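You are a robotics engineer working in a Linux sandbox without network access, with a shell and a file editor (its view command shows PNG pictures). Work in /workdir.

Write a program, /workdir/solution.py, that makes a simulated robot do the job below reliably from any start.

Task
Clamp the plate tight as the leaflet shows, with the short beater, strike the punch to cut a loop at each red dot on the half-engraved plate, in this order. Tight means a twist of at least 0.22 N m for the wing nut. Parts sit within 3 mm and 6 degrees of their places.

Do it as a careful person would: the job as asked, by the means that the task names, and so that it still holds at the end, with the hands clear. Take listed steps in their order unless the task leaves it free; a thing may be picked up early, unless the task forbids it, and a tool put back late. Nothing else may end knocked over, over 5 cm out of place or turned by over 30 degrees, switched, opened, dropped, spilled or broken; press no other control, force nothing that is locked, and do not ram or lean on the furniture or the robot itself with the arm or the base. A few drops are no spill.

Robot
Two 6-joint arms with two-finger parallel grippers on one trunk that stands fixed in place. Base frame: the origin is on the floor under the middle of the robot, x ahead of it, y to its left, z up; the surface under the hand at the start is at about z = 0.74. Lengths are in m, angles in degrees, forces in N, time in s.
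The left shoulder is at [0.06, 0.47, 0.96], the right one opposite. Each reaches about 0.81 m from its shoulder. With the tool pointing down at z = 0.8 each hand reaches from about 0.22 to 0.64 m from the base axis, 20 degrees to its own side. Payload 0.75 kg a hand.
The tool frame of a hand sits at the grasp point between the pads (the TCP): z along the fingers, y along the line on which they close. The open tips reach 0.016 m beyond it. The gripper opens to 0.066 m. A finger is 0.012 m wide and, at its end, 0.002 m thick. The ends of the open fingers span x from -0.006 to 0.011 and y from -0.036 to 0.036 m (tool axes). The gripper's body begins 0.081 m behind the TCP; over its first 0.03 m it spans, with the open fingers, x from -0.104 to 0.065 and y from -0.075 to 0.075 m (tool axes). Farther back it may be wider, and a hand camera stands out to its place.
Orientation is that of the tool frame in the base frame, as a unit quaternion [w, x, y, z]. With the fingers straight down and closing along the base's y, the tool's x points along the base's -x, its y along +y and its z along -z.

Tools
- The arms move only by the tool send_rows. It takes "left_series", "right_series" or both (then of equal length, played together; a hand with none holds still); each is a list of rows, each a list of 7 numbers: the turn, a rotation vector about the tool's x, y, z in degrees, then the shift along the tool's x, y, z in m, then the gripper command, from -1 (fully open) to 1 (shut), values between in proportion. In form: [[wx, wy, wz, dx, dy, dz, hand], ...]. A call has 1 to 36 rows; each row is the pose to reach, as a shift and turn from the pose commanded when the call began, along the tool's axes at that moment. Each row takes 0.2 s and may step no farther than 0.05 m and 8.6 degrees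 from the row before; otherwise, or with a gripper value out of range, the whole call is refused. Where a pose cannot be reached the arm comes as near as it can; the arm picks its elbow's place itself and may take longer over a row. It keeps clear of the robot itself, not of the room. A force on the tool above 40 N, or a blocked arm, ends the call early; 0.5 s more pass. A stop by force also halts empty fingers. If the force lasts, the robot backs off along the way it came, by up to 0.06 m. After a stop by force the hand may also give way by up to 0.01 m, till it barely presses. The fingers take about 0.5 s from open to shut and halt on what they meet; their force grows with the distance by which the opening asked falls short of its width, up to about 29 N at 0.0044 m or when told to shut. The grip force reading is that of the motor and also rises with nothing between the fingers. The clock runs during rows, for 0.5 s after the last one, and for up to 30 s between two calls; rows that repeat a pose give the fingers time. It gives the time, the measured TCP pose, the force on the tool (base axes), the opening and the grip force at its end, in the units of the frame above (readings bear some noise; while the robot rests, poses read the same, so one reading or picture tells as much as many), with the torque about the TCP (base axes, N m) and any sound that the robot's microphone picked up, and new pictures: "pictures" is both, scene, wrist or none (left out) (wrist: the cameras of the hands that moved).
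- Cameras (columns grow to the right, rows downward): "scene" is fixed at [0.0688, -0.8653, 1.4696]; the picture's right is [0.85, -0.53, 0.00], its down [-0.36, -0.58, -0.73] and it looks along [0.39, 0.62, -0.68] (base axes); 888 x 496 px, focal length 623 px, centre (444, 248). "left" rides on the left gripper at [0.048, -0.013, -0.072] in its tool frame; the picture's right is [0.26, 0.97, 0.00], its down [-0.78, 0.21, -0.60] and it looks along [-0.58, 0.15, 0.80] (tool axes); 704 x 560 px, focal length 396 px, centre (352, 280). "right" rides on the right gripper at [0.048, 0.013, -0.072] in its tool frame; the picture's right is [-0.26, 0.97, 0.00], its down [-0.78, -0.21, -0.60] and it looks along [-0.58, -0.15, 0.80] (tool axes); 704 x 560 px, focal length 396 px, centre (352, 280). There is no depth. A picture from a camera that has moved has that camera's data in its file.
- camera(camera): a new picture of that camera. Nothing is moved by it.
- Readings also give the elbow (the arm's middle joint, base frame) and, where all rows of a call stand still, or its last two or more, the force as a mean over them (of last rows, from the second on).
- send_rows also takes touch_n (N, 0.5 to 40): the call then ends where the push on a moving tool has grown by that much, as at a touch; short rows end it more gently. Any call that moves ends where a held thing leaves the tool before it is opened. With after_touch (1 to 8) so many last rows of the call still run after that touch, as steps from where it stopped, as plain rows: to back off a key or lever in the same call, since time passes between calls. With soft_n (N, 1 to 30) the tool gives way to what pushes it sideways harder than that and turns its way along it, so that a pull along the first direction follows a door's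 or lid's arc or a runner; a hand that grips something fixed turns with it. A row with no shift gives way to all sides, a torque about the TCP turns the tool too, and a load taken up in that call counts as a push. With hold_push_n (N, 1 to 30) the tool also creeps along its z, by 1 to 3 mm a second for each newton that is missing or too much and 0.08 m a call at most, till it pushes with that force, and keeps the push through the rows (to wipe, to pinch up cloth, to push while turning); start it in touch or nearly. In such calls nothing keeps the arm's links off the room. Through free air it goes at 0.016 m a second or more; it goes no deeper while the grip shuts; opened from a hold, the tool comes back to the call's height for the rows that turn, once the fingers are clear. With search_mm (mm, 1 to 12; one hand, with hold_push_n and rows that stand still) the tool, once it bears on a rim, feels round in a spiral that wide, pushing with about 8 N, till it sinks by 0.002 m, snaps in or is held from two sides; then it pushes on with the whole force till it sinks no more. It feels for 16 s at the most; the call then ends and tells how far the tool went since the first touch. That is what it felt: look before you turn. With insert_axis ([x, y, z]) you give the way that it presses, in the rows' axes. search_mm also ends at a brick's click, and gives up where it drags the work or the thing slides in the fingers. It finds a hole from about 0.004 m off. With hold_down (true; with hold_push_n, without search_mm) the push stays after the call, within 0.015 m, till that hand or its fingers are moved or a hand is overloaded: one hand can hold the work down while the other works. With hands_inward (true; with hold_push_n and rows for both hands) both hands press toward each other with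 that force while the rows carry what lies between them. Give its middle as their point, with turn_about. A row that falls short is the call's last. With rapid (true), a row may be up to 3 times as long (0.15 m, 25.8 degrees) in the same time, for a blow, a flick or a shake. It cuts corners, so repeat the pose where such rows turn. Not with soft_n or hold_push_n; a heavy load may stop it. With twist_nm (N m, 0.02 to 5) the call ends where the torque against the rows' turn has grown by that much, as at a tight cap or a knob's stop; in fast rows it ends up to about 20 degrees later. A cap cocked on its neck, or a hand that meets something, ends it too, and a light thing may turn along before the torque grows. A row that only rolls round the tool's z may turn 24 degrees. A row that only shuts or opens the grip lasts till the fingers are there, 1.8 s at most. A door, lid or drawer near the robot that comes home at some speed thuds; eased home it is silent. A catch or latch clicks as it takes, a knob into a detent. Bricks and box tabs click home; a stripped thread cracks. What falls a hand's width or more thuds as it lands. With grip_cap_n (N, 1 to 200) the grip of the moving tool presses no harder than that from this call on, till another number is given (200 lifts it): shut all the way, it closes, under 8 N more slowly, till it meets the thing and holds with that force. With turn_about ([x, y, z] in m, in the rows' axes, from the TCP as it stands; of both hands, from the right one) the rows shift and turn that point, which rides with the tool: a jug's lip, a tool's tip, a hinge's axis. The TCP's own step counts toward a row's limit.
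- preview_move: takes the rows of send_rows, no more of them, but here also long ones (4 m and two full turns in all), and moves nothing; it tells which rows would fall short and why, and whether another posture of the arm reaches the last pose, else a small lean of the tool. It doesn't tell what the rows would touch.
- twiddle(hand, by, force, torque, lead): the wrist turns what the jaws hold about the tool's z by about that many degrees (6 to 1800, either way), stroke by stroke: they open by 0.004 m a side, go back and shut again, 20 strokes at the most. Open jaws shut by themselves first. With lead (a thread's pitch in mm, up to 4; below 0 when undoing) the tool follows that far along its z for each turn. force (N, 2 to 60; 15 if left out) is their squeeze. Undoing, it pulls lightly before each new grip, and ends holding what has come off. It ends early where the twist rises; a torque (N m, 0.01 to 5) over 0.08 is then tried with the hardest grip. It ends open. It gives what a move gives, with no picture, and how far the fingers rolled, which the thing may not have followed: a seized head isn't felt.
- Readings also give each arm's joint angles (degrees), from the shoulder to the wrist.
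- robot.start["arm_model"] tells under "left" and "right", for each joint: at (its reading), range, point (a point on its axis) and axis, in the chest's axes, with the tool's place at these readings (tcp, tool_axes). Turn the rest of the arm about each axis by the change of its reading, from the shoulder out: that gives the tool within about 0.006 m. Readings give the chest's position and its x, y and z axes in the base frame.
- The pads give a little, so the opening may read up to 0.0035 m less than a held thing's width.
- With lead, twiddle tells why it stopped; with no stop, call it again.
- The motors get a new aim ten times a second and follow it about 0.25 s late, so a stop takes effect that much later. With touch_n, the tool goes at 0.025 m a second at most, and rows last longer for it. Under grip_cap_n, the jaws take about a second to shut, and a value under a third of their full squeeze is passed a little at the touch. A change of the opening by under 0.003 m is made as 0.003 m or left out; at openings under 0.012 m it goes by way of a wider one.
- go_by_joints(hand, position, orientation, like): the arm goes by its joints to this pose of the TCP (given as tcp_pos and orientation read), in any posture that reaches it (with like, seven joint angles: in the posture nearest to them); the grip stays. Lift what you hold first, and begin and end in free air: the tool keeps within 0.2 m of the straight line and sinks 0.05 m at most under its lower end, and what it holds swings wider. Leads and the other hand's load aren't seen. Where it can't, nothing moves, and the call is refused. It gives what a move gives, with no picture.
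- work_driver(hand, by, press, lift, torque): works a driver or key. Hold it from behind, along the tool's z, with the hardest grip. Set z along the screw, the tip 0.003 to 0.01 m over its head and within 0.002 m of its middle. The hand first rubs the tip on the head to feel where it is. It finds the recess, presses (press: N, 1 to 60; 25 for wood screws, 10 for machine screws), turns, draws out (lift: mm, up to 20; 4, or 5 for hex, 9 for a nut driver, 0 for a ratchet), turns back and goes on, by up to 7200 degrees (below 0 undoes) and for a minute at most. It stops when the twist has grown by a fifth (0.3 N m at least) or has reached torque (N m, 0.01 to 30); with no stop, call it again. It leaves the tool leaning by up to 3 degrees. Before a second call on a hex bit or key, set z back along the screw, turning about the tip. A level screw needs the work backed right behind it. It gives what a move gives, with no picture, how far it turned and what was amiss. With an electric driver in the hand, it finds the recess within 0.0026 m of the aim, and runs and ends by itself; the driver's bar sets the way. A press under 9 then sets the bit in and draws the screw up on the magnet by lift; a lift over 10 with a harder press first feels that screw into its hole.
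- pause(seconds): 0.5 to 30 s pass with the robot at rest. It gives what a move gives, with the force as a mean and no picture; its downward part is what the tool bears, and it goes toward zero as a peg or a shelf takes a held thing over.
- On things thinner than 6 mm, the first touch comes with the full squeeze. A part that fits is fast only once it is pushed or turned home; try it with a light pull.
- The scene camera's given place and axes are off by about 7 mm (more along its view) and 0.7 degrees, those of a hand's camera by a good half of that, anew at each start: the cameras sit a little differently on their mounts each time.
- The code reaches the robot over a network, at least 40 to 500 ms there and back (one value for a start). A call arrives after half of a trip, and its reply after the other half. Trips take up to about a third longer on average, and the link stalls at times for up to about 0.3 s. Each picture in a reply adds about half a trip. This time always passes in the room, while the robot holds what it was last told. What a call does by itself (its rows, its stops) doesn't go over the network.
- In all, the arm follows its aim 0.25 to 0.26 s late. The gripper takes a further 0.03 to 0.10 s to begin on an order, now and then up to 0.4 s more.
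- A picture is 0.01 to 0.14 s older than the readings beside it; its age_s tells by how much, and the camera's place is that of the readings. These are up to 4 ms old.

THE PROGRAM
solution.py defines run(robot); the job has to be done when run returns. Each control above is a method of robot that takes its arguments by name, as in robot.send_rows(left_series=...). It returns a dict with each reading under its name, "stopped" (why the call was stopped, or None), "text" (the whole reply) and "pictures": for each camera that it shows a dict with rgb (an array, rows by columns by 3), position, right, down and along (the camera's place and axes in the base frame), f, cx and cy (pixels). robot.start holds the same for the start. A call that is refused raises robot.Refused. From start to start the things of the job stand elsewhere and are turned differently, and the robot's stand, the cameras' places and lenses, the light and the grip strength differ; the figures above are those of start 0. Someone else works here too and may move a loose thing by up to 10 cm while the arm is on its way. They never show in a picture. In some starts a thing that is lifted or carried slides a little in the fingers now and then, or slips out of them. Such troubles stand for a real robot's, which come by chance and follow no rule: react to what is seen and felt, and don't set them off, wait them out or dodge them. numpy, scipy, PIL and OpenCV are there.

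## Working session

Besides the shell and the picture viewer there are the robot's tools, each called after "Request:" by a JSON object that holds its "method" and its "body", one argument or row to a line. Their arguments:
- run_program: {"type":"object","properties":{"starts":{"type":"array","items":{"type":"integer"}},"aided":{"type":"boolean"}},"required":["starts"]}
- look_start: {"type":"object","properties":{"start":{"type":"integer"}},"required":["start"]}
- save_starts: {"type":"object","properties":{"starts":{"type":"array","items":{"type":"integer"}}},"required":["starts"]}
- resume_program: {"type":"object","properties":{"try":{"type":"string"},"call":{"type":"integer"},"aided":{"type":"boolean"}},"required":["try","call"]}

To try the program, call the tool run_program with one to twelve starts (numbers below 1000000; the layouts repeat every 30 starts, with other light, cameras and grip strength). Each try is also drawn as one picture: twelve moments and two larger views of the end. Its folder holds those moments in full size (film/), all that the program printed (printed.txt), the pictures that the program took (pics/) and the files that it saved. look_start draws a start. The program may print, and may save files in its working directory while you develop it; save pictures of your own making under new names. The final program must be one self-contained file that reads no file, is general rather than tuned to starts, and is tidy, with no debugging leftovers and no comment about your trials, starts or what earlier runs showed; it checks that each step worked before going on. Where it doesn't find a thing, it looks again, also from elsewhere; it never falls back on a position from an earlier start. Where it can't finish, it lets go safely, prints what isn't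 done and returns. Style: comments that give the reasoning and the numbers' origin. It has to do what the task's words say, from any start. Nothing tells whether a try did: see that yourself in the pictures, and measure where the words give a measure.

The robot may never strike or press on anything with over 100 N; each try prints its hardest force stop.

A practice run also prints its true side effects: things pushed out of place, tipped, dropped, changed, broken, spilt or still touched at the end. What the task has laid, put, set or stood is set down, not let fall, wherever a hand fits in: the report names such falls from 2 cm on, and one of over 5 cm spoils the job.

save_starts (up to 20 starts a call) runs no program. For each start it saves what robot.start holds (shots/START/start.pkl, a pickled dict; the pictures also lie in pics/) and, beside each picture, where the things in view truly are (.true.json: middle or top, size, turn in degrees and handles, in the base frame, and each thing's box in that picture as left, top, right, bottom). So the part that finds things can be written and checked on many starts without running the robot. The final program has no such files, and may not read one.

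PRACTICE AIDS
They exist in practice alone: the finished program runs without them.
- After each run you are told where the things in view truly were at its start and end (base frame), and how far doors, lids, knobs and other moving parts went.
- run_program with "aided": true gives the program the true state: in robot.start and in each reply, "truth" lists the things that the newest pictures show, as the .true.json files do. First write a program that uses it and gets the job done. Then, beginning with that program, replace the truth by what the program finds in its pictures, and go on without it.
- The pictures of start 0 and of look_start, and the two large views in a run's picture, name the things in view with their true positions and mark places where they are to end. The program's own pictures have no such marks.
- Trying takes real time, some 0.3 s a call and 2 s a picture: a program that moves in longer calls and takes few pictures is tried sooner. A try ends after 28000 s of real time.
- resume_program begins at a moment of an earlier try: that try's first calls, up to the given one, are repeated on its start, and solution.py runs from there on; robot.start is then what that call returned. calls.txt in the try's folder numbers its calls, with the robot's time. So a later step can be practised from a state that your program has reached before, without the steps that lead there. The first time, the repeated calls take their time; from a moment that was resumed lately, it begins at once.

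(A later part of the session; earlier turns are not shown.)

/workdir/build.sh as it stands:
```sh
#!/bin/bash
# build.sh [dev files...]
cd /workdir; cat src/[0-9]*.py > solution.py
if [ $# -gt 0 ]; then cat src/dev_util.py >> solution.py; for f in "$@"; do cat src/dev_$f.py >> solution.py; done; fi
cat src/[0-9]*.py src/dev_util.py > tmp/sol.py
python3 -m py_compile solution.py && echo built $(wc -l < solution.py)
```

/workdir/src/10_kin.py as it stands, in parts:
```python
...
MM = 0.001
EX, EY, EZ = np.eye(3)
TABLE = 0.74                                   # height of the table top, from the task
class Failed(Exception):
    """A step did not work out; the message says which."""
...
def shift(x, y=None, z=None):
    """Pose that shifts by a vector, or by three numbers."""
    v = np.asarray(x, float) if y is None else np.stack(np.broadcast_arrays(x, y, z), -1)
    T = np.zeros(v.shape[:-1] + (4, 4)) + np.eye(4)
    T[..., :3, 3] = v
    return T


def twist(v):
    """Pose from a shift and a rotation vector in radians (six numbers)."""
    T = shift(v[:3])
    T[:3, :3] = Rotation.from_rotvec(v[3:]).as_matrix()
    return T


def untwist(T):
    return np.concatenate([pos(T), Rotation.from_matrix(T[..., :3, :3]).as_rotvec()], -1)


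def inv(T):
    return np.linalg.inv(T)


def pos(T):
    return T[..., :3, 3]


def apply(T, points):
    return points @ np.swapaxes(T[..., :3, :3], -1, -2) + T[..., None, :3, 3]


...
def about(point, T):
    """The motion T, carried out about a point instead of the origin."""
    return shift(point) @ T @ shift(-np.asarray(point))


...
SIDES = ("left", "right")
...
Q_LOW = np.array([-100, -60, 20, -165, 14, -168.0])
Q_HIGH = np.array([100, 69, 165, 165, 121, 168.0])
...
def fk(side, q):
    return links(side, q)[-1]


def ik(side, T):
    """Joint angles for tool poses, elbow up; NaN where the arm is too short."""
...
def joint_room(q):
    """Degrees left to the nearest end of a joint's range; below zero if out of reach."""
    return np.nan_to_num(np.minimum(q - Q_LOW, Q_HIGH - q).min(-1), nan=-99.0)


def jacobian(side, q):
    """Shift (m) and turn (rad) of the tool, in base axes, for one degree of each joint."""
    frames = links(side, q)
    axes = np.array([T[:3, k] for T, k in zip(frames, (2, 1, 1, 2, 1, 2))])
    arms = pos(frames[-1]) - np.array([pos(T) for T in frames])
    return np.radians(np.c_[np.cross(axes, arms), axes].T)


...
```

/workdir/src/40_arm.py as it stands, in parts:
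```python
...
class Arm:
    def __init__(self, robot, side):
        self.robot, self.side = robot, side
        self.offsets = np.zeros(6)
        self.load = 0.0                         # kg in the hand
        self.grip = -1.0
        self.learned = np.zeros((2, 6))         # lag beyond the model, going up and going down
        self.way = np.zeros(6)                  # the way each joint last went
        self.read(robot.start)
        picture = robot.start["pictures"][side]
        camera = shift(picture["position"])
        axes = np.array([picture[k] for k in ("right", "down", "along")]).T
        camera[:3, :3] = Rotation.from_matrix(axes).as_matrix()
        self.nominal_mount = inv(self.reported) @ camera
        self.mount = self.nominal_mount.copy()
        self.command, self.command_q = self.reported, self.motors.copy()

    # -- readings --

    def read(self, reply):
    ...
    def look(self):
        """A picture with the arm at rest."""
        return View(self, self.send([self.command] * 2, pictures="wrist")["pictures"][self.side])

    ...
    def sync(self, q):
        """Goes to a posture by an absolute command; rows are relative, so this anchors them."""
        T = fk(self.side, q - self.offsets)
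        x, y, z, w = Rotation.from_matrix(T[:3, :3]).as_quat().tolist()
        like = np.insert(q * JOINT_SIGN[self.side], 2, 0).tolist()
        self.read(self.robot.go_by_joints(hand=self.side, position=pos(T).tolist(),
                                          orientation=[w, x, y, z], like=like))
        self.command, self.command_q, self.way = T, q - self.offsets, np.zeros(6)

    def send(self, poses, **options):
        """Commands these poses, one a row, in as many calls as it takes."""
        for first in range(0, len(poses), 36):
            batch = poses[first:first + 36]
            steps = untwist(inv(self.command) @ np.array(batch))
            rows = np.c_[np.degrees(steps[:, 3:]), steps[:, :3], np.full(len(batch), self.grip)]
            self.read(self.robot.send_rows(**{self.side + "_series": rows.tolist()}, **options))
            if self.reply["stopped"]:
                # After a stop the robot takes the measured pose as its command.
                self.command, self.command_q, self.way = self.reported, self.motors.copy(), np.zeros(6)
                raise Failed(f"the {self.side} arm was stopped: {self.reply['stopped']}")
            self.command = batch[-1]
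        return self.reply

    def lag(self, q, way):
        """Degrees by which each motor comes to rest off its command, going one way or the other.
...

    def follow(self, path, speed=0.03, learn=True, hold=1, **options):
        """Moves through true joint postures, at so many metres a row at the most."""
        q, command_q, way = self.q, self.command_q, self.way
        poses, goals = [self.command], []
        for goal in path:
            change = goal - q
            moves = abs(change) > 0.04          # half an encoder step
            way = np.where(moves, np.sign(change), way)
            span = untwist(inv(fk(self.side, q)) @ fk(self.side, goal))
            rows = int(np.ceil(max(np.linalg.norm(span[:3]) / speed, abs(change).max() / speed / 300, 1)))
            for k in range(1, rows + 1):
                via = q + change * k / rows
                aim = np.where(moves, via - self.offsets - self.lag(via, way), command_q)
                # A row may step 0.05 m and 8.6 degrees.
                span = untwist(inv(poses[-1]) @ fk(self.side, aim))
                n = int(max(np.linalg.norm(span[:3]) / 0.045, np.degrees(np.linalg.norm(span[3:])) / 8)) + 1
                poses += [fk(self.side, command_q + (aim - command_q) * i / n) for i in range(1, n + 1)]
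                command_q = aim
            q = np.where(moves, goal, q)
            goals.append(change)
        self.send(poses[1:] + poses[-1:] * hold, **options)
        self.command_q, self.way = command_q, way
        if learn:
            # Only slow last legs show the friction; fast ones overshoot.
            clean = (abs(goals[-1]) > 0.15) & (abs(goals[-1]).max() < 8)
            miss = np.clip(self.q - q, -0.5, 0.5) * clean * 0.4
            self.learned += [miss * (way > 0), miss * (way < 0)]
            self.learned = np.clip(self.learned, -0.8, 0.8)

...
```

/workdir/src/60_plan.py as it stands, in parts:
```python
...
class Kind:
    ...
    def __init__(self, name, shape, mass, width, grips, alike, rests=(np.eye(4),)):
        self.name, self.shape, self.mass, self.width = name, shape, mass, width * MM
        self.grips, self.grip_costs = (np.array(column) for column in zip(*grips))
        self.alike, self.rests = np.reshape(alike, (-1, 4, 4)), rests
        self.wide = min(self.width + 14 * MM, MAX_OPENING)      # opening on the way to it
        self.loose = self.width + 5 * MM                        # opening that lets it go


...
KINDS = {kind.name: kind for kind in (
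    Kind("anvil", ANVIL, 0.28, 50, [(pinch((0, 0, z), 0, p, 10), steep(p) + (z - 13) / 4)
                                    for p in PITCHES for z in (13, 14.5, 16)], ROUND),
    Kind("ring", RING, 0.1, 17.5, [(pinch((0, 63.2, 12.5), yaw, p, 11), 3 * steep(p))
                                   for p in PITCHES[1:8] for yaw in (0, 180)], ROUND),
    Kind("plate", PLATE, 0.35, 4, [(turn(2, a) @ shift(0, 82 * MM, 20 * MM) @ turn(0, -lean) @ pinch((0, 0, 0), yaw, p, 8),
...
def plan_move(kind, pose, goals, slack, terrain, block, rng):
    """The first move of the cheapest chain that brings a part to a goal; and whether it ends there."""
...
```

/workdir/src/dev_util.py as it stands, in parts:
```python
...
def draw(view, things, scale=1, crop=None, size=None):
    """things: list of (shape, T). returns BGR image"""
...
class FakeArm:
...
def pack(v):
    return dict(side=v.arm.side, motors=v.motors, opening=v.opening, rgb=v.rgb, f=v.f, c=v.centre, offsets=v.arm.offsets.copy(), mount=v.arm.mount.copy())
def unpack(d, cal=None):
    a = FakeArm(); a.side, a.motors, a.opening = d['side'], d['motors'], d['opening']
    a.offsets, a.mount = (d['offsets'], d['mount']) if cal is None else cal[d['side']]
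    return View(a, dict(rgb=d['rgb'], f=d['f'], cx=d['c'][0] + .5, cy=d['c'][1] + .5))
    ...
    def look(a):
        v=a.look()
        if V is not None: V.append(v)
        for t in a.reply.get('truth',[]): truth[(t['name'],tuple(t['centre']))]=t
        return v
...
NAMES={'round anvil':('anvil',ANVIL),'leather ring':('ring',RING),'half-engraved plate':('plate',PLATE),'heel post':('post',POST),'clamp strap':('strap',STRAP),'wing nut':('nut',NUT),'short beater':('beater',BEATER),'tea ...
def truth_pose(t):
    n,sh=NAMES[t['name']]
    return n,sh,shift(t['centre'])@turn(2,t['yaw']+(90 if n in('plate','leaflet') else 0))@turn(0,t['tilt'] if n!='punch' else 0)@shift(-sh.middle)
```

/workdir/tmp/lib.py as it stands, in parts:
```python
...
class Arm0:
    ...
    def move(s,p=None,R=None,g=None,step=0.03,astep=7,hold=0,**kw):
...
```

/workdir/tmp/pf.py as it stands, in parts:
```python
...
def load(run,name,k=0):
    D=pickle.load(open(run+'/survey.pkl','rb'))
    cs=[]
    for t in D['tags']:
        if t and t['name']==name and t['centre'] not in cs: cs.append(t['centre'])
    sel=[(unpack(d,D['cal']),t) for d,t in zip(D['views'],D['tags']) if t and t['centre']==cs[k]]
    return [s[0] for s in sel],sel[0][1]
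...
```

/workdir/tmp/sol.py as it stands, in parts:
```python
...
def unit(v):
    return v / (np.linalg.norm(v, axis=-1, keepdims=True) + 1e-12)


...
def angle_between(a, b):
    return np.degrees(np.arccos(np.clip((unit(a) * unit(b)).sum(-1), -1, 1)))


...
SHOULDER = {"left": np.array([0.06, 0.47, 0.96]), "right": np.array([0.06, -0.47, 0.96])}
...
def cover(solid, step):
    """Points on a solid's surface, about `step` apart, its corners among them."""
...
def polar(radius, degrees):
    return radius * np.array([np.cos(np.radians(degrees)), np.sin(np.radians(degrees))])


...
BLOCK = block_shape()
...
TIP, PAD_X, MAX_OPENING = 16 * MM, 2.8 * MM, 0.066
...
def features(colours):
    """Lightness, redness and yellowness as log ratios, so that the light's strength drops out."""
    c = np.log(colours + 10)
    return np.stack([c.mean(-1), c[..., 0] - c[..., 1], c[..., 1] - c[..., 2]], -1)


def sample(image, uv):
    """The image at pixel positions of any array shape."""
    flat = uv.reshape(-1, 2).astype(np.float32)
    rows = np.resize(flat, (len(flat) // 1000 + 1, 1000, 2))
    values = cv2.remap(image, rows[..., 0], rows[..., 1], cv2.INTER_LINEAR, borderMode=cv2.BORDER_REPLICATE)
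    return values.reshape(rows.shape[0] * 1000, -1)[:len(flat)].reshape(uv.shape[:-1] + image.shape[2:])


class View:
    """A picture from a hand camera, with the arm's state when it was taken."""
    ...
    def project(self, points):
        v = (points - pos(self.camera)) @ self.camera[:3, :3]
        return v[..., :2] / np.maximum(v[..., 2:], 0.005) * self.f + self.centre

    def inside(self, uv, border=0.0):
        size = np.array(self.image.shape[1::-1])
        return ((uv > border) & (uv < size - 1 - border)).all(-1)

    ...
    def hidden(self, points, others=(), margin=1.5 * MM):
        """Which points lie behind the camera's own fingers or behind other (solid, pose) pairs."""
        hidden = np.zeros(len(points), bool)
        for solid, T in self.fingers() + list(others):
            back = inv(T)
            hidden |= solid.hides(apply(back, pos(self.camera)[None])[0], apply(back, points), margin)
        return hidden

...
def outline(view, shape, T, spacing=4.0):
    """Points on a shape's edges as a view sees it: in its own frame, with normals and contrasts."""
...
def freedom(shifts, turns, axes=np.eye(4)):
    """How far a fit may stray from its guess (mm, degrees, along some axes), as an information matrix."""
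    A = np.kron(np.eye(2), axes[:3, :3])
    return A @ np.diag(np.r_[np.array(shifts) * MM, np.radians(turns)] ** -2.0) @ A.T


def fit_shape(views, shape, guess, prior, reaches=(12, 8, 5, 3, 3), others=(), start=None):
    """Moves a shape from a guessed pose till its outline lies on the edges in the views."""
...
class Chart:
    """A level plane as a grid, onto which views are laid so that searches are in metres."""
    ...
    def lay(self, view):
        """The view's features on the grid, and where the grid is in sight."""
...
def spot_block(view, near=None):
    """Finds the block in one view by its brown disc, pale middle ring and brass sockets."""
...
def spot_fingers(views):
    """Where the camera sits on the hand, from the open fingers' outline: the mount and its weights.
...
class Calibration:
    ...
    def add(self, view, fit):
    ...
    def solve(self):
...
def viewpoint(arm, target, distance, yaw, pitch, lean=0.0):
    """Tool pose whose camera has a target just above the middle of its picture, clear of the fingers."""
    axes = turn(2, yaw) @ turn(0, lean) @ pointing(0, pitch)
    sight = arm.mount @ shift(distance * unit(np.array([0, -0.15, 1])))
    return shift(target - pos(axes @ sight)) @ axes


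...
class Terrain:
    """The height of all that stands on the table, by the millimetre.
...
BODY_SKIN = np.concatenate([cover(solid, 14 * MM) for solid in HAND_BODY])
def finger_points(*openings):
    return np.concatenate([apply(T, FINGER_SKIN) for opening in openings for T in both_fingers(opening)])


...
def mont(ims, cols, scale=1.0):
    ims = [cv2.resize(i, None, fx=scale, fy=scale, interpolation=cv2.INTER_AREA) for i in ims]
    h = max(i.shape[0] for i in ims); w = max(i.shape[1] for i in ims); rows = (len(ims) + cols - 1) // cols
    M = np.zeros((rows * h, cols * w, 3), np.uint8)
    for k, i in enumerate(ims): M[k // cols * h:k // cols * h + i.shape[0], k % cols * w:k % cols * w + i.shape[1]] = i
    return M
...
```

```bash
cd /workdir; cat runs/015_start80/calls.txt | head -12; tail -3 runs/015_start80/calls.txt; cat runs/015_start80/printed.txt | head; python3 - <<'E'
import pickle
D=pickle.load(open('runs/015_start80/survey.pkl','rb'))
for t in D['truth'][:4]: print(t)
s=pickle.load(open('shots/0/start.pkl','rb')); print(s.keys())
E
cat tmp/lay.py | head -30
```

```text
1 2.8 s go_by_joints
2 4.3 s go_by_joints
3 8.2 s send_rows
4 9.4 s send_rows
5 12.3 s send_rows
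6 13.4 s send_rows
7 18.6 s send_rows
8 19.7 s send_rows
9 23.4 s send_rows
10 24.5 s send_rows
11 28.1 s send_rows
12 29.3 s send_rows
41 90.8 s send_rows
42 92.8 s send_rows
43 93.9 s send_rows
10 0.75 [ 456.59 -107.44  770.15    0.48]
{'name': 'round anvil', 'centre': [0.495, 0.36, 0.749], 'size': [0.05, 0.05, 0.018], 'yaw': 94.0, 'tilt': 0, 'foot_top_z': [0.74, 0.758]}
{'name': 'leather ring', 'centre': [0.622, 0.108, 0.749], 'size': [0.144, 0.144, 0.018], 'yaw': -6.0, 'tilt': 0, 'foot_top_z': [0.74, 0.758]}
{'name': 'half-engraved plate', 'centre': [0.362, 0.151, 0.754], 'size': [0.171, 0.171, 0.028], 'yaw': -165.0, 'tilt': 0, 'foot_top_z': [0.74, 0.768]}
{'name': 'heel post', 'centre': [0.636, -0.189, 0.76], 'size': [0.018, 0.018, 0.04], 'yaw': 47.0, 'tilt': 0, 'foot_top_z': [0.74, 0.78]}
dict_keys(['stopped', 'text', 'time_s', 'left_tcp_pos', 'left_orientation', 'left_ft_force', 'left_ft_torque', 'left_gripper_width', 'left_grasp_force', 'left_joint angles', 'left_elbow', 'right_tcp_pos', 'right_orientation', 'right_ft_force', 'right_ft_torque', 'right_gripper_width', 'right_grasp_force', 'right_joint angles', 'right_elbow', 'chest position', 'chest axes', 'pictures', 'arm_model'])
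from sol import *
import glob
out={}
for k in range(30):
    D=pickle.load(open(glob.glob('runs/01[345]_start%d/survey.pkl'%(k+60))[0],'rb')); P=[]
    for t in D['truth']:
        n,sh,T=truth_pose(t)
        if not any(m==n and np.linalg.norm(pos(U)-pos(T))<.01 for m,U in P): P.append([n,T])
    out[k]=dict(parts=P,block=D['block']); lf=[T for n,T in P if n=='leaflet']
    print(k,len(P),(pos(D['block'])[:2]*1e3).round(),[((pos(T)-pos(D['block']))[:2]*1e3).round().tolist()+[round(heading(T[:3,0]))] for T in lf])
pickle.dump(out,open('layouts.pkl','wb'))
```

```bash
cd /workdir; python3 - <<'E'
s=open('src/10_kin.py').read()
s=s.replace('''def jacobian(side, q):''','''def posture(side, T, near, point=np.zeros(3), waist=None):
    """Joint angles for a tool pose. At the end of the reach, or with the waist held at an angle,
    the hand tips a little instead, so that `point` (tool frame) still gets to its place."""
    q = ik(side, T)
    if joint_room(q) >= 0 and waist is None:
        return q
    low, high = Q_LOW.copy(), Q_HIGH.copy()
    if waist is not None:
        low[0], high[0] = waist - 1e-3, waist + 1e-3

    def misses(q):
        F = fk(side, q)
        return np.r_[pos((F - T) @ shift(point)) / (0.1 * MM), np.degrees(untwist(F @ inv(T))[3:])]

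    return least_squares(misses, np.clip(near, low + 1e-4, high - 1e-4), bounds=(low, high), max_nfev=40).x


def jacobian(side, q):''')
open('src/10_kin.py','w').write(s)

s=open('src/40_arm.py').read()
s=s.replace('''        self.command, self.command_q = self.reported, self.motors.copy()

    # -- readings --''','''        self.rebase(self.reported, self.motors)

    def rebase(self, command, command_q):
        self.command, self.command_q = command, command_q.copy()
        self.aim = command_q + self.offsets     # the posture that the command is meant to give
        self.trim = np.zeros(6)                 # the aim less the posture that it did give
        self.way = np.zeros(6)                  # the way each joint last went

    # -- readings --''')
s=s.replace('''        self.way = np.zeros(6)                  # the way each joint last went
        self.read(robot.start)''','''        self.read(robot.start)''')
s=s.replace("self.command, self.command_q, self.way = T, q - self.offsets, np.zeros(6)","self.rebase(T, q - self.offsets)")
s=s.replace("self.command, self.command_q, self.way = self.reported, self.motors.copy(), np.zeros(6)","self.rebase(self.reported, self.motors)")
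i=s.index('    def follow(')
s=s[:i]+'''    def drive(self, q, path, speed, hold=1, **options):
        """Commands the way from posture q through others, at so many metres a row at the most."""
        command_q, way, poses = self.command_q, self.way, [self.command]
        for goal in path:
            change = goal - q
            moves = abs(change) > 0.03          # a third of an encoder step
            way = np.where(moves, np.sign(change), way)
            span = np.linalg.norm(pos(fk(self.side, q)) - pos(fk(self.side, goal)))
            rows = int(np.ceil(max(span / speed, abs(change).max() / speed / 400, 1)))
            for k in range(1, rows + 1):
                via = q + change * k / rows
                aim = np.where(moves, via - self.offsets - self.lag(via, way), command_q)
                # A row may step 0.05 m and 8.6 degrees.
                span = untwist(inv(poses[-1]) @ fk(self.side, aim))
                n = int(max(np.linalg.norm(span[:3]) / 0.047, np.degrees(np.linalg.norm(span[3:])) / 8.2)) + 1
                poses += [fk(self.side, command_q + (aim - command_q) * i / n) for i in range(1, n + 1)]
                command_q = aim
            q = np.where(moves, goal, q)
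        self.send(poses[1:] + poses[-1:] * hold, **options)
        self.command_q, self.way, self.aim = command_q, way, q

    def follow(self, path, speed=0.04, **options):
        """Moves through postures in free air."""
        leg = path[-1] - ([self.q] + list(path))[-2]
        self.drive(self.q, path, speed, **options)
        self.trim = self.aim - self.q
        # Only slow last legs show the friction; fast ones overshoot.
        if speed <= 0.015:
            miss = np.clip(-self.trim, -0.5, 0.5) * (abs(leg) > 0.15) * 0.4
            self.learned = np.clip(self.learned + [miss * (self.way > 0), miss * (self.way < 0)], -0.8, 0.8)

    def ease(self, path, speed=0.004, **options):
        """Slow moves in or near contact. They go on from the last aim and not from the readings,
        so the soft joints give way to what the hand meets."""
        self.drive(self.aim, [q + self.trim for q in path], speed, **options)

    def line(self, start, end, step=0.015, **how):
        """Postures along a straight line between two tool poses, without the first."""
        span = np.r_[pos(end) - pos(start), untwist(end @ inv(start))[3:]]
        n = int(max(np.linalg.norm(span[:3]) / step, np.degrees(np.linalg.norm(span[3:])) / 10)) + 1
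        path = [self.q]
        for k in range(1, n + 1):
            path.append(posture(self.side, about(pos(start), twist(span * k / n)) @ start, path[-1], **how))
        return path[1:]

    def nudge(self, T, point=np.zeros(3)):
        """Corrects the pose in free air. The waist moves a millimetre at the hand for each step of
        its encoder and sticks for four, so small sideways errors are left to the wrist."""
        self.trim = self.aim - self.q
        q = posture(self.side, T, self.q, point)
        if abs(q[0] - self.q[0]) < 0.15:
            q = posture(self.side, T, self.q, point, waist=self.q[0])
        self.ease([q], 0.008)
        return q

    def open_to(self, opening):
        """Sets the fingers' opening for the moves that follow."""
        self.grip = float(np.clip(1 - 2 * opening / MAX_OPENING, -1, 1))

    def set_grip(self, opening, **options):
        """Opens or shuts the fingers with the arm at rest."""
        self.open_to(opening)
        self.send([self.command] * 3, **options)
'''
open('src/40_arm.py','w').write(s)
E
cat > src/70_shop.py <<'E'


# ----------------------------------------------------------------------------------------------
# The workplace: what stands where, and safe ways between postures
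# ----------------------------------------------------------------------------------------------

PARKED = np.array([0, -25, 115, 0, 80, 0.0])    # folded back, high over the arm's own side


class Thing:
    def __init__(self, name, shape, pose):
        self.name, self.shape, self.pose = name, shape, pose
        self.placed = False

    @property
    def middle(self):
        return apply(self.pose, self.shape.middle[None])[0]


class Shop:
    def __init__(self, robot):
        self.arms = {side: Arm(robot, side) for side in SIDES}
        self.calibration = Calibration(self.arms)
        self.things = []
        self.rng = np.random.default_rng(0)

    @property
    def block(self):
        return self.calibration.block

    def standing(self, *without):
        return [(BLOCK, self.block)] + [(t.shape, t.pose) for t in self.things if t not in without]

    def terrain(self, *without):
        return Terrain(self.standing(*without))

    def solids(self, near, *without, block=True):
        """What may hide something near a point from a hand camera."""
        return [(solid, T) for shape, T in self.standing(*without)[not block:] for solid in shape.solids
                if np.linalg.norm(apply(T, shape.middle[None])[0] - near) < shape.radius + 0.25]

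    def park(self, arm):
        if abs(arm.q - PARKED).max() > 5:
            self.travel(arm, PARKED)

    def travel(self, arm, goal, terrain=None, load=np.zeros((0, 3)), **options):
        """Goes up, across and down to a posture, no higher than is needed to clear everything.

        `load`: points of what the hand holds, in the tool frame.
        """
        for other in self.arms.values():
            if other is not arm and not other.busy and abs(goal - PARKED).max() > 5:
                self.park(other)
        terrain = terrain or self.terrain()
        skin = np.r_[BODY_SKIN, finger_points(arm.opening)[::5], load]
        start, end = arm.tool, fk(arm.side, goal)
        best, best_gap = None, -np.inf
        for height in TABLE + np.array([0, 0.08, 0.11, 0.14, 0.17, 0.21, 0.26, 0.32]):
            up, down = (shift(max(height - T[2, 3], 0) * EZ) @ T for T in (start, end))
            first = arm.line(start, up, 0.04) if height > start[2, 3] else [arm.q]
            last = [goal]
            for k in range(int(np.ceil((down[2, 3] - end[2, 3]) / 0.04))):
                last.insert(0, posture(arm.side, shift(min(0.04 * k + 0.04, height - end[2, 3]) * EZ) @ end, last[0]))
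            across = fk(arm.side, np.linspace(first[-1], last[0], 40))
            gap = terrain.gap(terrain.wide, across, skin).min()
            if gap > best_gap:
                best, best_gap = first + last, gap
            if gap > 0.02:
                break
        if best_gap < 0:
            raise Failed("there is no clear way for the arm")
        arm.follow(best, 0.03 if len(load) else 0.044, **options)
E
sed -i 's/        self.grip = -1.0$/        self.grip = -1.0\n        self.busy = False                       # holds something while the other arm works/' src/40_arm.py
./build.sh
```

```text
built 1099
```

```bash
cd /workdir; cat > src/75_handle.py <<'E'


# ----------------------------------------------------------------------------------------------
# Taking and putting. The hand's camera sees both the part and its place, so what is corrected
# is the gap between the two, in which the arm's own errors cancel.
# ----------------------------------------------------------------------------------------------

class Lost(Exception):
    """A part is not where it was thought to be, on the table or in the hand."""


def visible_share(arm, tool, shape, T, others=()):
    """The share of a shape's edges that the hand's camera would see from a tool pose."""
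    view = copy.copy(arm.view)
    view.tool, view.camera, view.opening = tool, tool @ arm.mount, MAX_OPENING
    points = apply(T, outline(view, shape, T, 12)[0])
    return (view.inside(view.project(points), 15) & ~view.hidden(points, others)).mean()


def lookout(shop, arm, thing, tool, terrain):
    """A posture a little back from and over a tool pose, with a good view of a thing."""
    best, best_score = None, -np.inf
    skin = np.r_[BODY_SKIN, finger_points(MAX_OPENING)]
    others = shop.solids(thing.middle, thing)
    for back in (0, 0.025, 0.05, 0.08):
        for up in (0.02, 0.04, 0.07, 0.1):
            q = posture(arm.side, shift(up * EZ) @ tool @ shift(0, 0, -back), ik(arm.side, tool))
            T = fk(arm.side, q)
            if terrain.gap(terrain.wide, T[None], skin)[0] > 4 * MM:
                score = visible_share(arm, T, thing.shape, thing.pose, others) - 2 * (back + up)
                if score > best_score:
                    best, best_score = q, score
    if best is None:
        raise Failed(f"there is no room to look at the {thing.name}")
    return best


def refit(shop, views, thing, stray=6, reaches=(22, 14, 8, 5, 3, 3)):
    """Fits a thing that stands on a level top to new views of it."""
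    spin = 0.01 if thing.name in ("anvil", "ring", "post", "stand") else stray
    return fit_shape(views, thing.shape, thing.pose, freedom([stray, stray, 1.5], [0.5, 0.5, spin]),
                     reaches, shop.solids(thing.middle, thing))


class Hold:
    """A thing in a hand. `grip` is the tool's pose in the thing's frame."""

    def __init__(self, shop, arm, thing, kind, grip):
        self.shop, self.arm, self.thing, self.kind, self.grip = shop, arm, thing, kind, grip
        self.skin = np.concatenate([cover(solid, 8 * MM) for solid in thing.shape.solids])

    @property
    def pose(self):
        return self.arm.tool @ inv(self.grip)

    def check(self):
        if self.arm.opening < self.kind.width * 0.6 - 2 * MM:
            raise Lost(f"the {self.thing.name} is not in the hand")

    def measure(self, view):
        """Sees how the thing sits in the fingers: it can slide along the pads and pivot between them."""
        self.check()
        guess = view.tool @ inv(self.grip)
        # The fit turns the thing about its own origin, so the pivot between the pads is moved there.
        A = np.eye(6)
        A[:3, 3:] = np.cross(np.eye(3), pos(view.tool) - pos(guess)).T * -1
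        prior = freedom([3, 1, 3], self.kind.play, view.tool)
        fit = fit_shape([view], self.thing.shape, guess, A.T @ prior @ A, (24, 16, 10, 6, 4, 3, 3))
        if fit.match > 0.45:
            self.grip = inv(fit.pose) @ view.tool
        return fit

    def carry(self, pose):
        """Takes the thing to a pose in free air."""
        goal = posture(self.arm.side, pose @ self.grip, self.arm.q, pos(inv(self.grip)))
        self.shop.travel(self.arm, goal, self.shop.terrain(self.thing), apply(inv(self.grip), self.skin))
        self.check()

    def lower(self, start, depth, speed=0.003):
        """Moves down from a tool pose; gives how far the tool stays above where it was sent."""
        end = shift(0, 0, -depth) @ start
        self.arm.ease(self.arm.line(fk(self.arm.side, self.arm.aim - self.arm.trim), end, 0.005), speed)
        return self.arm.tool[2, 3] - end[2, 3]

    def release(self, rise=0.04):
        arm = self.arm
        self.thing.pose = self.pose
        arm.load = 0.0
        arm.set_grip(self.kind.loose)
        arm.follow(arm.line(arm.tool, shift(rise * EZ) @ arm.tool, 0.01), 0.012)


def take(shop, thing, kind, move):
    """Takes a thing as planned, after a last look at it."""
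    arm, terrain = shop.arms[move.side], shop.terrain()
    tool = move.start @ move.grip
    arm.open_to(MAX_OPENING)
    shop.travel(arm, lookout(shop, arm, thing, tool, terrain), terrain)
    view = arm.look()
    fit = refit(shop, [view], thing)
    dbg("take", thing, view, fit)
    if fit.match < 0.5:
        raise Lost(f"the {thing.name} is not where it was")
    tool = fit.pose @ inv(thing.pose) @ tool
    thing.pose = fit.pose @ inv(thing.pose) @ move.start
    above = shift(0.03 * EZ) @ tool
    arm.open_to(kind.wide)
    arm.follow(arm.line(arm.tool, above) + arm.line(above, shift(0.008 * EZ) @ tool), 0.015)
    arm.follow([posture(arm.side, tool, arm.q)], 0.004)
    dbg("at", untwist(arm.tool @ inv(tool))[3:] * 57, (pos(arm.tool) - pos(tool)) * 1e3, arm.trim)
    arm.set_grip(0)
    hold = Hold(shop, arm, thing, kind, inv(thing.pose) @ arm.tool)
    dbg("width", arm.opening)
    arm.load = kind.mass
    arm.follow(arm.line(arm.tool, shift(0.03 * EZ) @ arm.tool), 0.01)
    hold.check()
    return hold


def set_down(hold, pose):
    """Stands a thing on a level top."""
    arm = hold.arm
    hold.carry(shift(0.02 * EZ) @ pose)
    view = arm.look()
    fit = hold.measure(view)
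    dbg("held", hold.thing, view, fit)
    start = fk(arm.side, arm.nudge(shift(0.012 * EZ) @ pose @ hold.grip, pos(inv(hold.grip))))
    dbg("short", hold.lower(start, 0.014))
    hold.release()


def align(hold, goal, heights):
    """Brings a thing over its place (block frame) by sight; gives the tool pose and its height over it."""
    shop, arm, thing = hold.shop, hold.arm, hold.thing
    site, spread = shop.block, inv(freedom([2.5] * 3, [0.5] * 3))
    hold.carry(shift(heights[0] * EZ) @ site @ goal)
    for k, height in enumerate(list(heights[1:]) + [heights[-1]] * 3):
        view = arm.look()
        held = hold.measure(view)
        others = shop.solids(hold.pose[:3, 3], thing, block=False) + [(s, hold.pose) for s in thing.shape.solids]
        fit = fit_shape([view], BLOCK, site, inv(spread), (14, 9, 5, 3, 3), others)
        if fit.match > 0.45:
            site, spread = fit.pose, inv(fit.information)
        spread = spread + inv(freedom([0.5] * 3, [0.1] * 3))
        target = shift(height * EZ) @ site @ goal
        miss = pos(target) - pos(hold.pose)
        dbg("align", thing, view, held, fit, miss * 1e3, angle_between(target[:3, 2], hold.pose[:3, 2]))
        start = arm.tool
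        arm.trim = arm.aim - arm.q
        if k >= len(heights) - 1 and np.hypot(*miss[:2]) < 0.4 * MM:
            return start, height - miss[2]
        start = fk(arm.side, arm.nudge(target @ hold.grip, pos(inv(hold.grip))))
    return start, height


def insert(hold, goal, entry):
    """Puts a thing into its place; `entry` is the height over that at which it could catch on a rim."""
    start, height = align(hold, goal, (entry + 0.025, entry + 0.004))
    short = hold.lower(start, height - entry + 0.005)
    dbg("entry short", short * 1e3, hold.arm.force)
    if short > 3 * MM:
        raise Failed("stuck")
    short = hold.lower(start, height + 0.003)
    dbg("seat short", short * 1e3, hold.arm.force)
    hold.release()
E
python3 - <<'E'
s=open('/workdir/src/40_arm.py').read()
s=s.replace('''        return View(self, self.send([self.command] * 2, pictures="wrist")["pictures"][self.side])''','''        self.view = View(self, self.send([self.command], pictures="wrist")["pictures"][self.side])
        return self.view''')
open('/workdir/src/40_arm.py','w').write(s)
s=open('/workdir/src/60_plan.py').read()
s=s.replace('''        self.wide = min(''','''        self.play = (2, 6, 2)                   # degrees that it may turn in the fingers, about the tool's axes
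        self.wide = min(''')
open('/workdir/src/60_plan.py','w').write(s)
E
cat >> src/dev_util.py <<'E'
DBG={'n':0,'calls':0}
class Counting:
    def __init__(s,r): s.r=r
    def __getattr__(s,n):
        a=getattr(s.r,n)
        if n in('send_rows','go_by_joints','camera','pause','twiddle','preview_move'):
            def f(**k):
                DBG['calls']+=1; r=a(**k); DBG['t']=r.get('time_s',0) if isinstance(r,dict) else 0; return r
            return f
        return a
def dbg(tag,*a):
    out=[tag]; view=None; th=None; things=[]
    for x in a:
        if isinstance(x,View): view=x
        elif isinstance(x,Thing): th=x; out.append(x.name)
        elif isinstance(x,Fit):
            out.append('m%.2f/%d'%(x.match,x.count)); things.append((BLOCK if things or th is None else th.shape,x.pose))
            if len(things)==1 and th is not None and tag=='take': out.append(str(((pos(x.pose)-pos(th.pose))*1e3).round(1)))
        elif isinstance(x,float): out.append('%.4g'%x)
        else: out.append(str(x))
    if view is not None:
        DBG['n']+=1; out.append('#%d'%DBG['n']); cv2.imwrite('d%03d.jpg'%DBG['n'],draw(view,things),[1,88])
    LOG(' '.join(out))
def LOG(s):
    with open('log.txt','a') as f: f.write('[%d %.0fs] %s\n'%(DBG['calls'],DBG.get('t',0),s))
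def save_state(shop,name):
    rs=[(a,a.robot) for a in shop.arms.values()]
    for a,r in rs: a.robot=None
    import io
    pickle.dump((shop_state(shop),dict(DBG)),open('state_%s.pkl'%name,'wb'))
    for a,r in rs: a.robot=r
    LOG('STATE %s at call %d'%(name,DBG['calls']))
def shop_state(shop):
    arms={s:{k:v for k,v in a.__dict__.items() if k not in('view','reply','robot')} for s,a in shop.arms.items()}
    c=shop.calibration
    return dict(arms=arms,views={s:pack(a.view) for s,a in shop.arms.items()},cal={k:v for k,v in c.__dict__.items() if k!='arms'},things=[(t.name,t.pose,t.placed) for t in shop.things])
SHAPES={n:s for n,s in NAMES.values()}
def load_state(robot,path):
    st,d=pickle.load(open(path,'rb')); DBG.update(d); shop=Shop.__new__(Shop); shop.arms={}
    for s,v in st['arms'].items():
        a=Arm.__new__(Arm); a.__dict__.update(v); a.robot=robot; a.view=unpack(st['views'][s]); a.view.arm=a; shop.arms[s]=a
    shop.calibration=Calibration(shop.arms); shop.calibration.__dict__.update(st['cal']); shop.rng=np.random.default_rng(0); shop.things=[]
    for n,T,p in st['things']:
        t=Thing(n,SHAPES[n],T); t.placed=p; shop.things.append(t)
    return shop
def dev_shop(robot):
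    shop=Shop(robot); cal=shop.calibration; truth=list(robot.start.get('truth',[]))
    for s,a in shop.arms.items(): a.sync(PARKED)
    for s,sg in (('right',1),('left',-1)):
        a=shop.arms[s]; V=[]
        for yaw,pitch,lean,d in ((25,-5,0,.40),(-10,5,10,.30),(120,-10,-20,.27),(45,15,-10,.24),(-35,-15,15,.27)):
            tgt=np.array([.47,-.03,.77]) if cal.block is None else pos(cal.block)
            for k in range(12):
                T=viewpoint(a,tgt,d,yaw*sg,pitch,lean*sg)
                rad=unit((tgt-SHOULDER[s])*[1,1,0]); T=about(tgt,twist(np.r_[0,0,0,np.radians(-4*k)*np.cross(EZ,rad)]))@T
                q=ik(s,T)
                if joint_room(q)>3: break
            if joint_room(q)<0: continue
            a.follow([q],0.044); v=a.look(); V.append(v); truth+=a.reply.get('truth',[])
            f=spot_block(v,None if cal.block is None else pos(cal.block))
            if f: cal.add(v,f)
        m=spot_fingers(V)
        if m: cal.mounts[s]=m; cal.solve()
        a.follow([PARKED],0.044)
    truth+=robot.camera(camera='scene').get('truth',[])
    for t in truth:
        n,sh,T=truth_pose(t)
        if not any(x.name==n and np.linalg.norm(pos(x.pose)-pos(T))<.01 for x in shop.things): shop.things.append(Thing(n,sh,T))
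    LOG('things %d block %s'%(len(shop.things),cal.x[:4]*[1e3,1e3,1e3,1]))
    return shop
E
cat > src/dev_a.py <<'E'
def dev_bring(shop,name,goal,entry,goals=None,slack=None):
    kind=KINDS[name]
    th=min([t for t in shop.things if t.name==name and not t.placed],key=lambda t:np.linalg.norm(pos(t.pose)-SHOULDER['right']))
    for k in range(4):
        mv,arr=plan_move(kind,th.pose,shop.block@(goal if goals is None else goals),slack,shop.terrain(th),shop.block,shop.rng)
        LOG('plan %s %s arr %s cost %.1f tilt %d>%d'%(name,mv.side,arr,mv.cost,angle_between((mv.start@mv.grip)[:3,2],-EZ),angle_between((mv.end@mv.grip)[:3,2],-EZ)))
        h=take(shop,th,kind,mv)
        if arr: insert(h,inv(shop.block)@mv.end,entry); break
        set_down(h,mv.end)
    th.placed=True
    a=h.arm; v=a.look(); f=fit_shape([v],th.shape,th.pose,freedom([3]*3,[2,2,3]),others=shop.solids(th.middle,th))
    b=fit_shape([v],BLOCK,shop.block,freedom([2.5]*3,[.5]*3),others=shop.solids(th.middle,block=False))
    dbg('done',th,v,f,b,pos(inv(b.pose)@f.pose)*1e3,[t for t in a.reply.get('truth',[]) if NAMES[t['name']][0]==name and np.linalg.norm(t['centre']-th.middle)<.03])
    th.pose=shop.block@inv(b.pose)@f.pose
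def run(robot):
    robot=Counting(robot); shop=dev_shop(robot); save_state(shop,'cal')
    dev_bring(shop,'anvil',np.eye(4),.0053); save_state(shop,'anvil')
    dev_bring(shop,'ring',np.eye(4),.0047); save_state(shop,'ring')
    dev_bring(shop,'plate',shift(0,0,.012),.006); save_state(shop,'plate')
E
./build.sh a
```

```text
built 1423
```

Request:
{"method": "run_program", "body": {
  "starts": [0],
  "aided": true
}}

```text
start 0: the program crashed; ended at 70 s after 27 calls; force stops 0; side effects: none; picture: runs/016_start0/film.png
truly, at the start (base frame, m): round anvil middle [0.483, 0.41, 0.749], turned 123.0 degrees; leather ring middle [0.564, 0.164, 0.749], turned -102.0 degrees; half-engraved plate middle [0.346, 0.258, 0.754], turned 12.0 degrees; heel post middle [0.38, -0.269, 0.76], turned 9.0 degrees; clamp strap middle [0.64, -0.111, 0.746], turned -93.0 degrees; heel post middle [0.537, -0.372, 0.76], turned -109.0 degrees; clamp strap middle [0.428, -0.374, 0.746], turned -41.0 degrees; heel post middle [0.569, -0.452, 0.76], turned 179.0 degrees; clamp strap middle [0.637, -0.264, 0.746], turned 113.0 degrees; wing nut middle [0.639, -0.187, 0.747], turned -19.0 degrees; wing nut middle [0.269, -0.146, 0.747], turned 73.0 degrees; wing nut middle [0.535, -0.246, 0.747], turned -152.0 degrees; short beater middle [0.464, -0.569, 0.762], turned -176.0 degrees
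truly, at the end (base frame, m): round anvil middle [0.413, 0.414, 0.749], turned 121.0 degrees; leather ring middle [0.564, 0.164, 0.749], turned -102.0 degrees; half-engraved plate middle [0.346, 0.258, 0.754], turned 12.0 degrees; heel post middle [0.38, -0.269, 0.76], turned 9.0 degrees; heel post middle [0.537, -0.372, 0.76], turned -109.0 degrees; clamp strap middle [0.428, -0.374, 0.746], turned -41.0 degrees; heel post middle [0.569, -0.452, 0.76], turned 179.0 degrees; clamp strap middle [0.637, -0.264, 0.746], turned 113.0 degrees; wing nut middle [0.639, -0.187, 0.747], turned -19.0 degrees; wing nut middle [0.269, -0.146, 0.747], turned 73.0 degrees; wing nut middle [0.535, -0.246, 0.747], turned -152.0 degrees; short beater middle [0.464, -0.569, 0.762], turned -176.0 degrees
Traceback (most recent call last):
  File "solution.py", line 1421, in run
    dev_bring(shop,'anvil',np.eye(4),.0053); save_state(shop,'anvil')
    ~~~~~~~~~^^^^^^^^^^^^^^^^^^^^^^^^^^^^^^
  File "solution.py", line 1411, in dev_bring
    h=take(shop,th,kind,mv)
  File "solution.py", line 1204, in take
    raise Lost(f"the {thing.name} is not where it was")
<run_path>.Lost: the anvil is not where it was
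```

```bash
cd /workdir/tmp; cat > s1.py <<'E'
from sol import *
import glob,sys
def load(k):
    D=pickle.load(open(glob.glob('runs/01[345]_start%d/survey.pkl'%(k+60))[0],'rb'))
    return D,[unpack(d,D['cal']) for d in D['views']]
if __name__=='__main__':
    D,V=load(int(sys.argv[1])); print(len(V),[v.arm.side[0] for v in V])
    cv2.imwrite('a.png',mont([draw(v,[]) for v in V[5:11]+V[-4:]+[V[0],V[11]]],4,.55))
E
python3 s1.py 3
```

```text
20 ['r', 'r', 'r', 'r', 'r', 'r', 'r', 'r', 'r', 'r', 'r', 'l', 'l', 'l', 'l', 'l', 'l', 'l', 'l', 'l']
```

View /workdir/tmp/a.png

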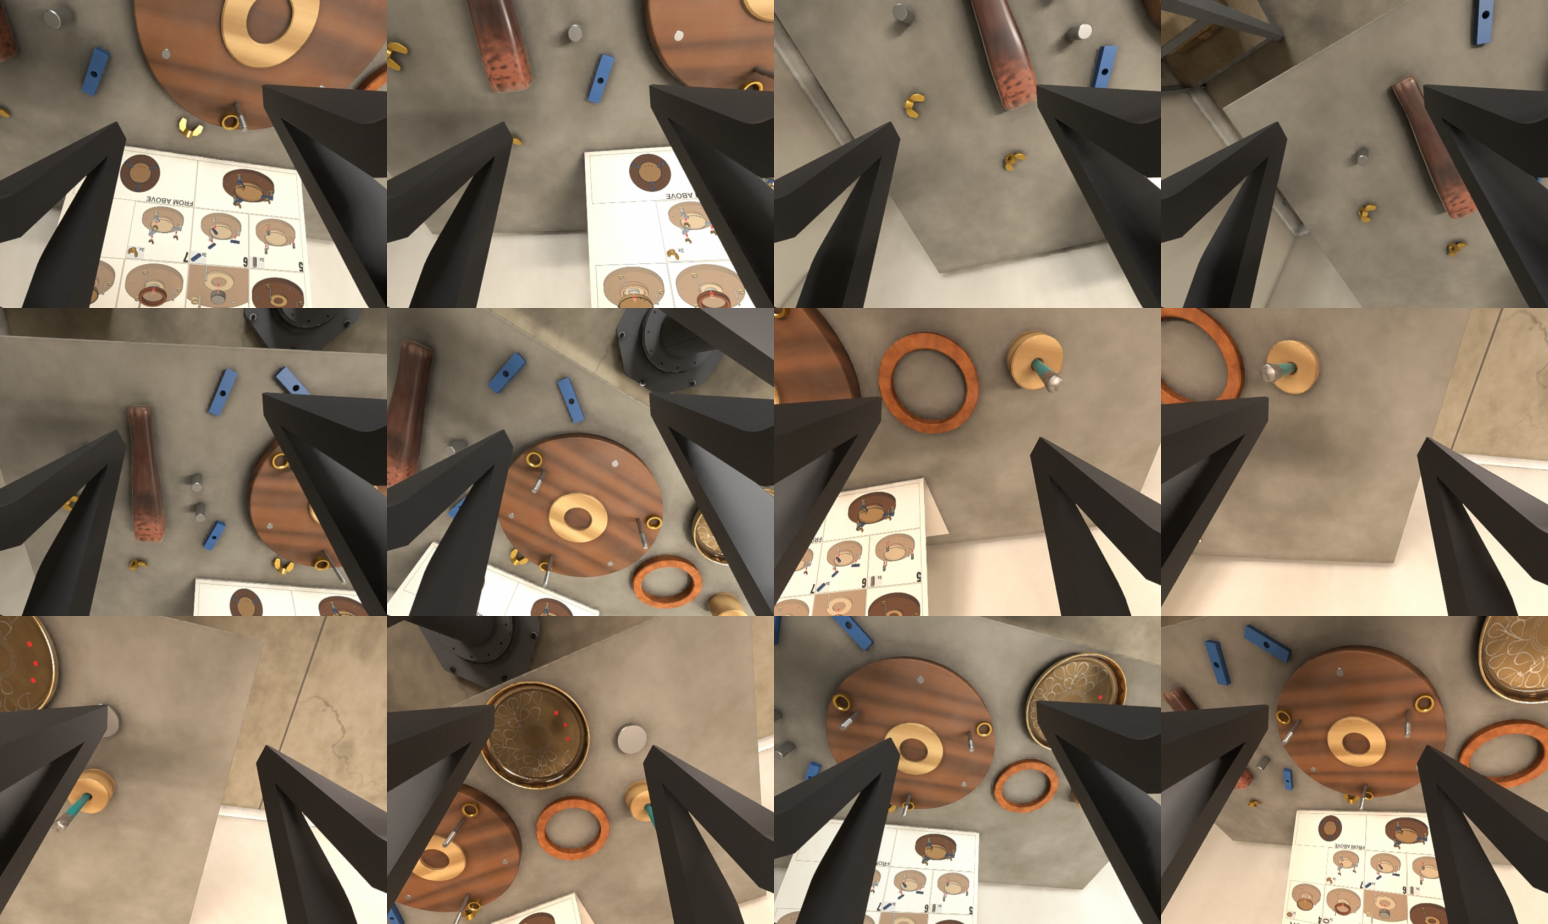

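```bash
cd /workdir/tmp; cat > s2.py <<'E'
from s1 import *
L=pickle.load(open('layouts.pkl','rb'))
from collections import defaultdict
R=defaultdict(list)
PT={'strap':[(x,0,12) for x in(-25,-15,15,25)],'nut':[(0,0,5),(15,0,17),(-15,0,17)],'ring':[(*polar(63,a),18) for a in range(0,360,45)],'plate':[(*polar(r,a),9) for a in range(-90,91,45) for r in (20,60)],
'beater':[(x,0,33) for x in(-100,-50,0,50,100)],'stand':[(*polar(22,a),42) for a in range(0,360,90)],'post':[(0,0,40),(0,0,25)],'anvil':[(0,0,18),(10,10,18)],'punch':[(0,0,60),(0,0,80)],'leaflet':[(4,y,15) for y in(-190,0,190)]}
for k in range(30):
    D,V=load(k); ch=Chart((.24,-.66),(.8,.53),TABLE,.01)
    for s in SIDES:
        W=[v for v in V if v.arm.side==s]; al=[]
        for v in W:
            F,seen=ch.lay(v); al.append(F[seen&(np.linalg.norm(ch.points-pos(D['block']),axis=-1)>.17)])
        al=np.concatenate(al); g=np.median(al,0); R['g'].append(g); R['table'].extend((al-g)[::200])
        for v in W:
            F=features(cv2.GaussianBlur(v.image,(0,0),1))
            for n,T in L[k]['parts']+[['block',D['block']]]:
                P=apply(T,np.array(PT.get(n,[(*polar(90,a),0) for a in range(30,360,60)]))*MM); uv=v.project(P); ok=v.inside(uv,3)&~v.hidden(P,margin=.004)
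                R[n].extend(sample(F,uv)[ok]-g)
for n,a in R.items():
    print('%-8s'%n,len(a),*[np.percentile(np.array(a)[:,c],[2,15,50,85,98]) for c in range(3)])
E
time python3 s2.py
```

```text
g        60 [4.66 4.74 4.89 4.99 5.13] [0.02 0.03 0.08 0.11 0.18] [0.05 0.1  0.14 0.17 0.21]
table    4618 [-0.83 -0.31 -0.    0.22  0.69] [-0.09 -0.01  0.    0.07  0.4 ] [-0.14 -0.02  0.    0.05  0.38]
anvil    199 [-0.09  0.04  0.22  0.57  0.69] [-0.1  -0.05 -0.03 -0.02 -0.01] [-0.16 -0.08 -0.05 -0.04 -0.02]
ring     1423 [-0.4  -0.22 -0.12 -0.03  0.06] [0.3  0.38 0.41 0.43 0.45] [0.22 0.32 0.36 0.4  0.43]
plate    1001 [-0.75 -0.56 -0.35 -0.09  0.22] [0.05 0.09 0.12 0.15 0.17] [0.09 0.15 0.19 0.26 0.29]
post     959 [-0.69 -0.43 -0.11  0.18  0.52] [-0.05 -0.03 -0.01  0.    0.02] [-0.09 -0.06 -0.03 -0.    0.01]
strap    1815 [-0.55 -0.35 -0.2  -0.06  0.13] [-0.49 -0.45 -0.41 -0.33 -0.17] [-0.48 -0.46 -0.44 -0.4  -0.27]
nut      1550 [-0.89 -0.54 -0.27  0.02  0.47] [-0.02  0.11  0.18  0.21  0.25] [0.02 0.33 0.57 0.66 0.71]
beater   494 [-0.85 -0.72 -0.55 -0.24 -0.06] [0.09 0.18 0.25 0.36 0.41] [-0.02  0.02  0.05  0.11  0.15]
punch    207 [-0.61 -0.43 -0.17  0.08  0.24] [-1.05 -0.86 -0.59 -0.12  0.08] [-0.14 -0.1  -0.06  0.02  0.17]
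leaflet  754 [0.22 0.39 0.52 0.66 0.78] [-0.11 -0.07 -0.02 -0.    0.  ] [-0.15 -0.08 -0.04 -0.02 -0.01]
stand    429 [-0.32  0.    0.14  0.27  0.38] [-0.69  0.07  0.15  0.17  0.18] [-0.07  0.19  0.26  0.29  0.31]
block    1860 [-0.72 -0.5  -0.34 -0.2  -0.08] [0.17 0.21 0.24 0.26 0.28] [0.05 0.1  0.14 0.17 0.2 ]
real	0m15.872s
user	0m15.055s
sys	0m0.673s
```

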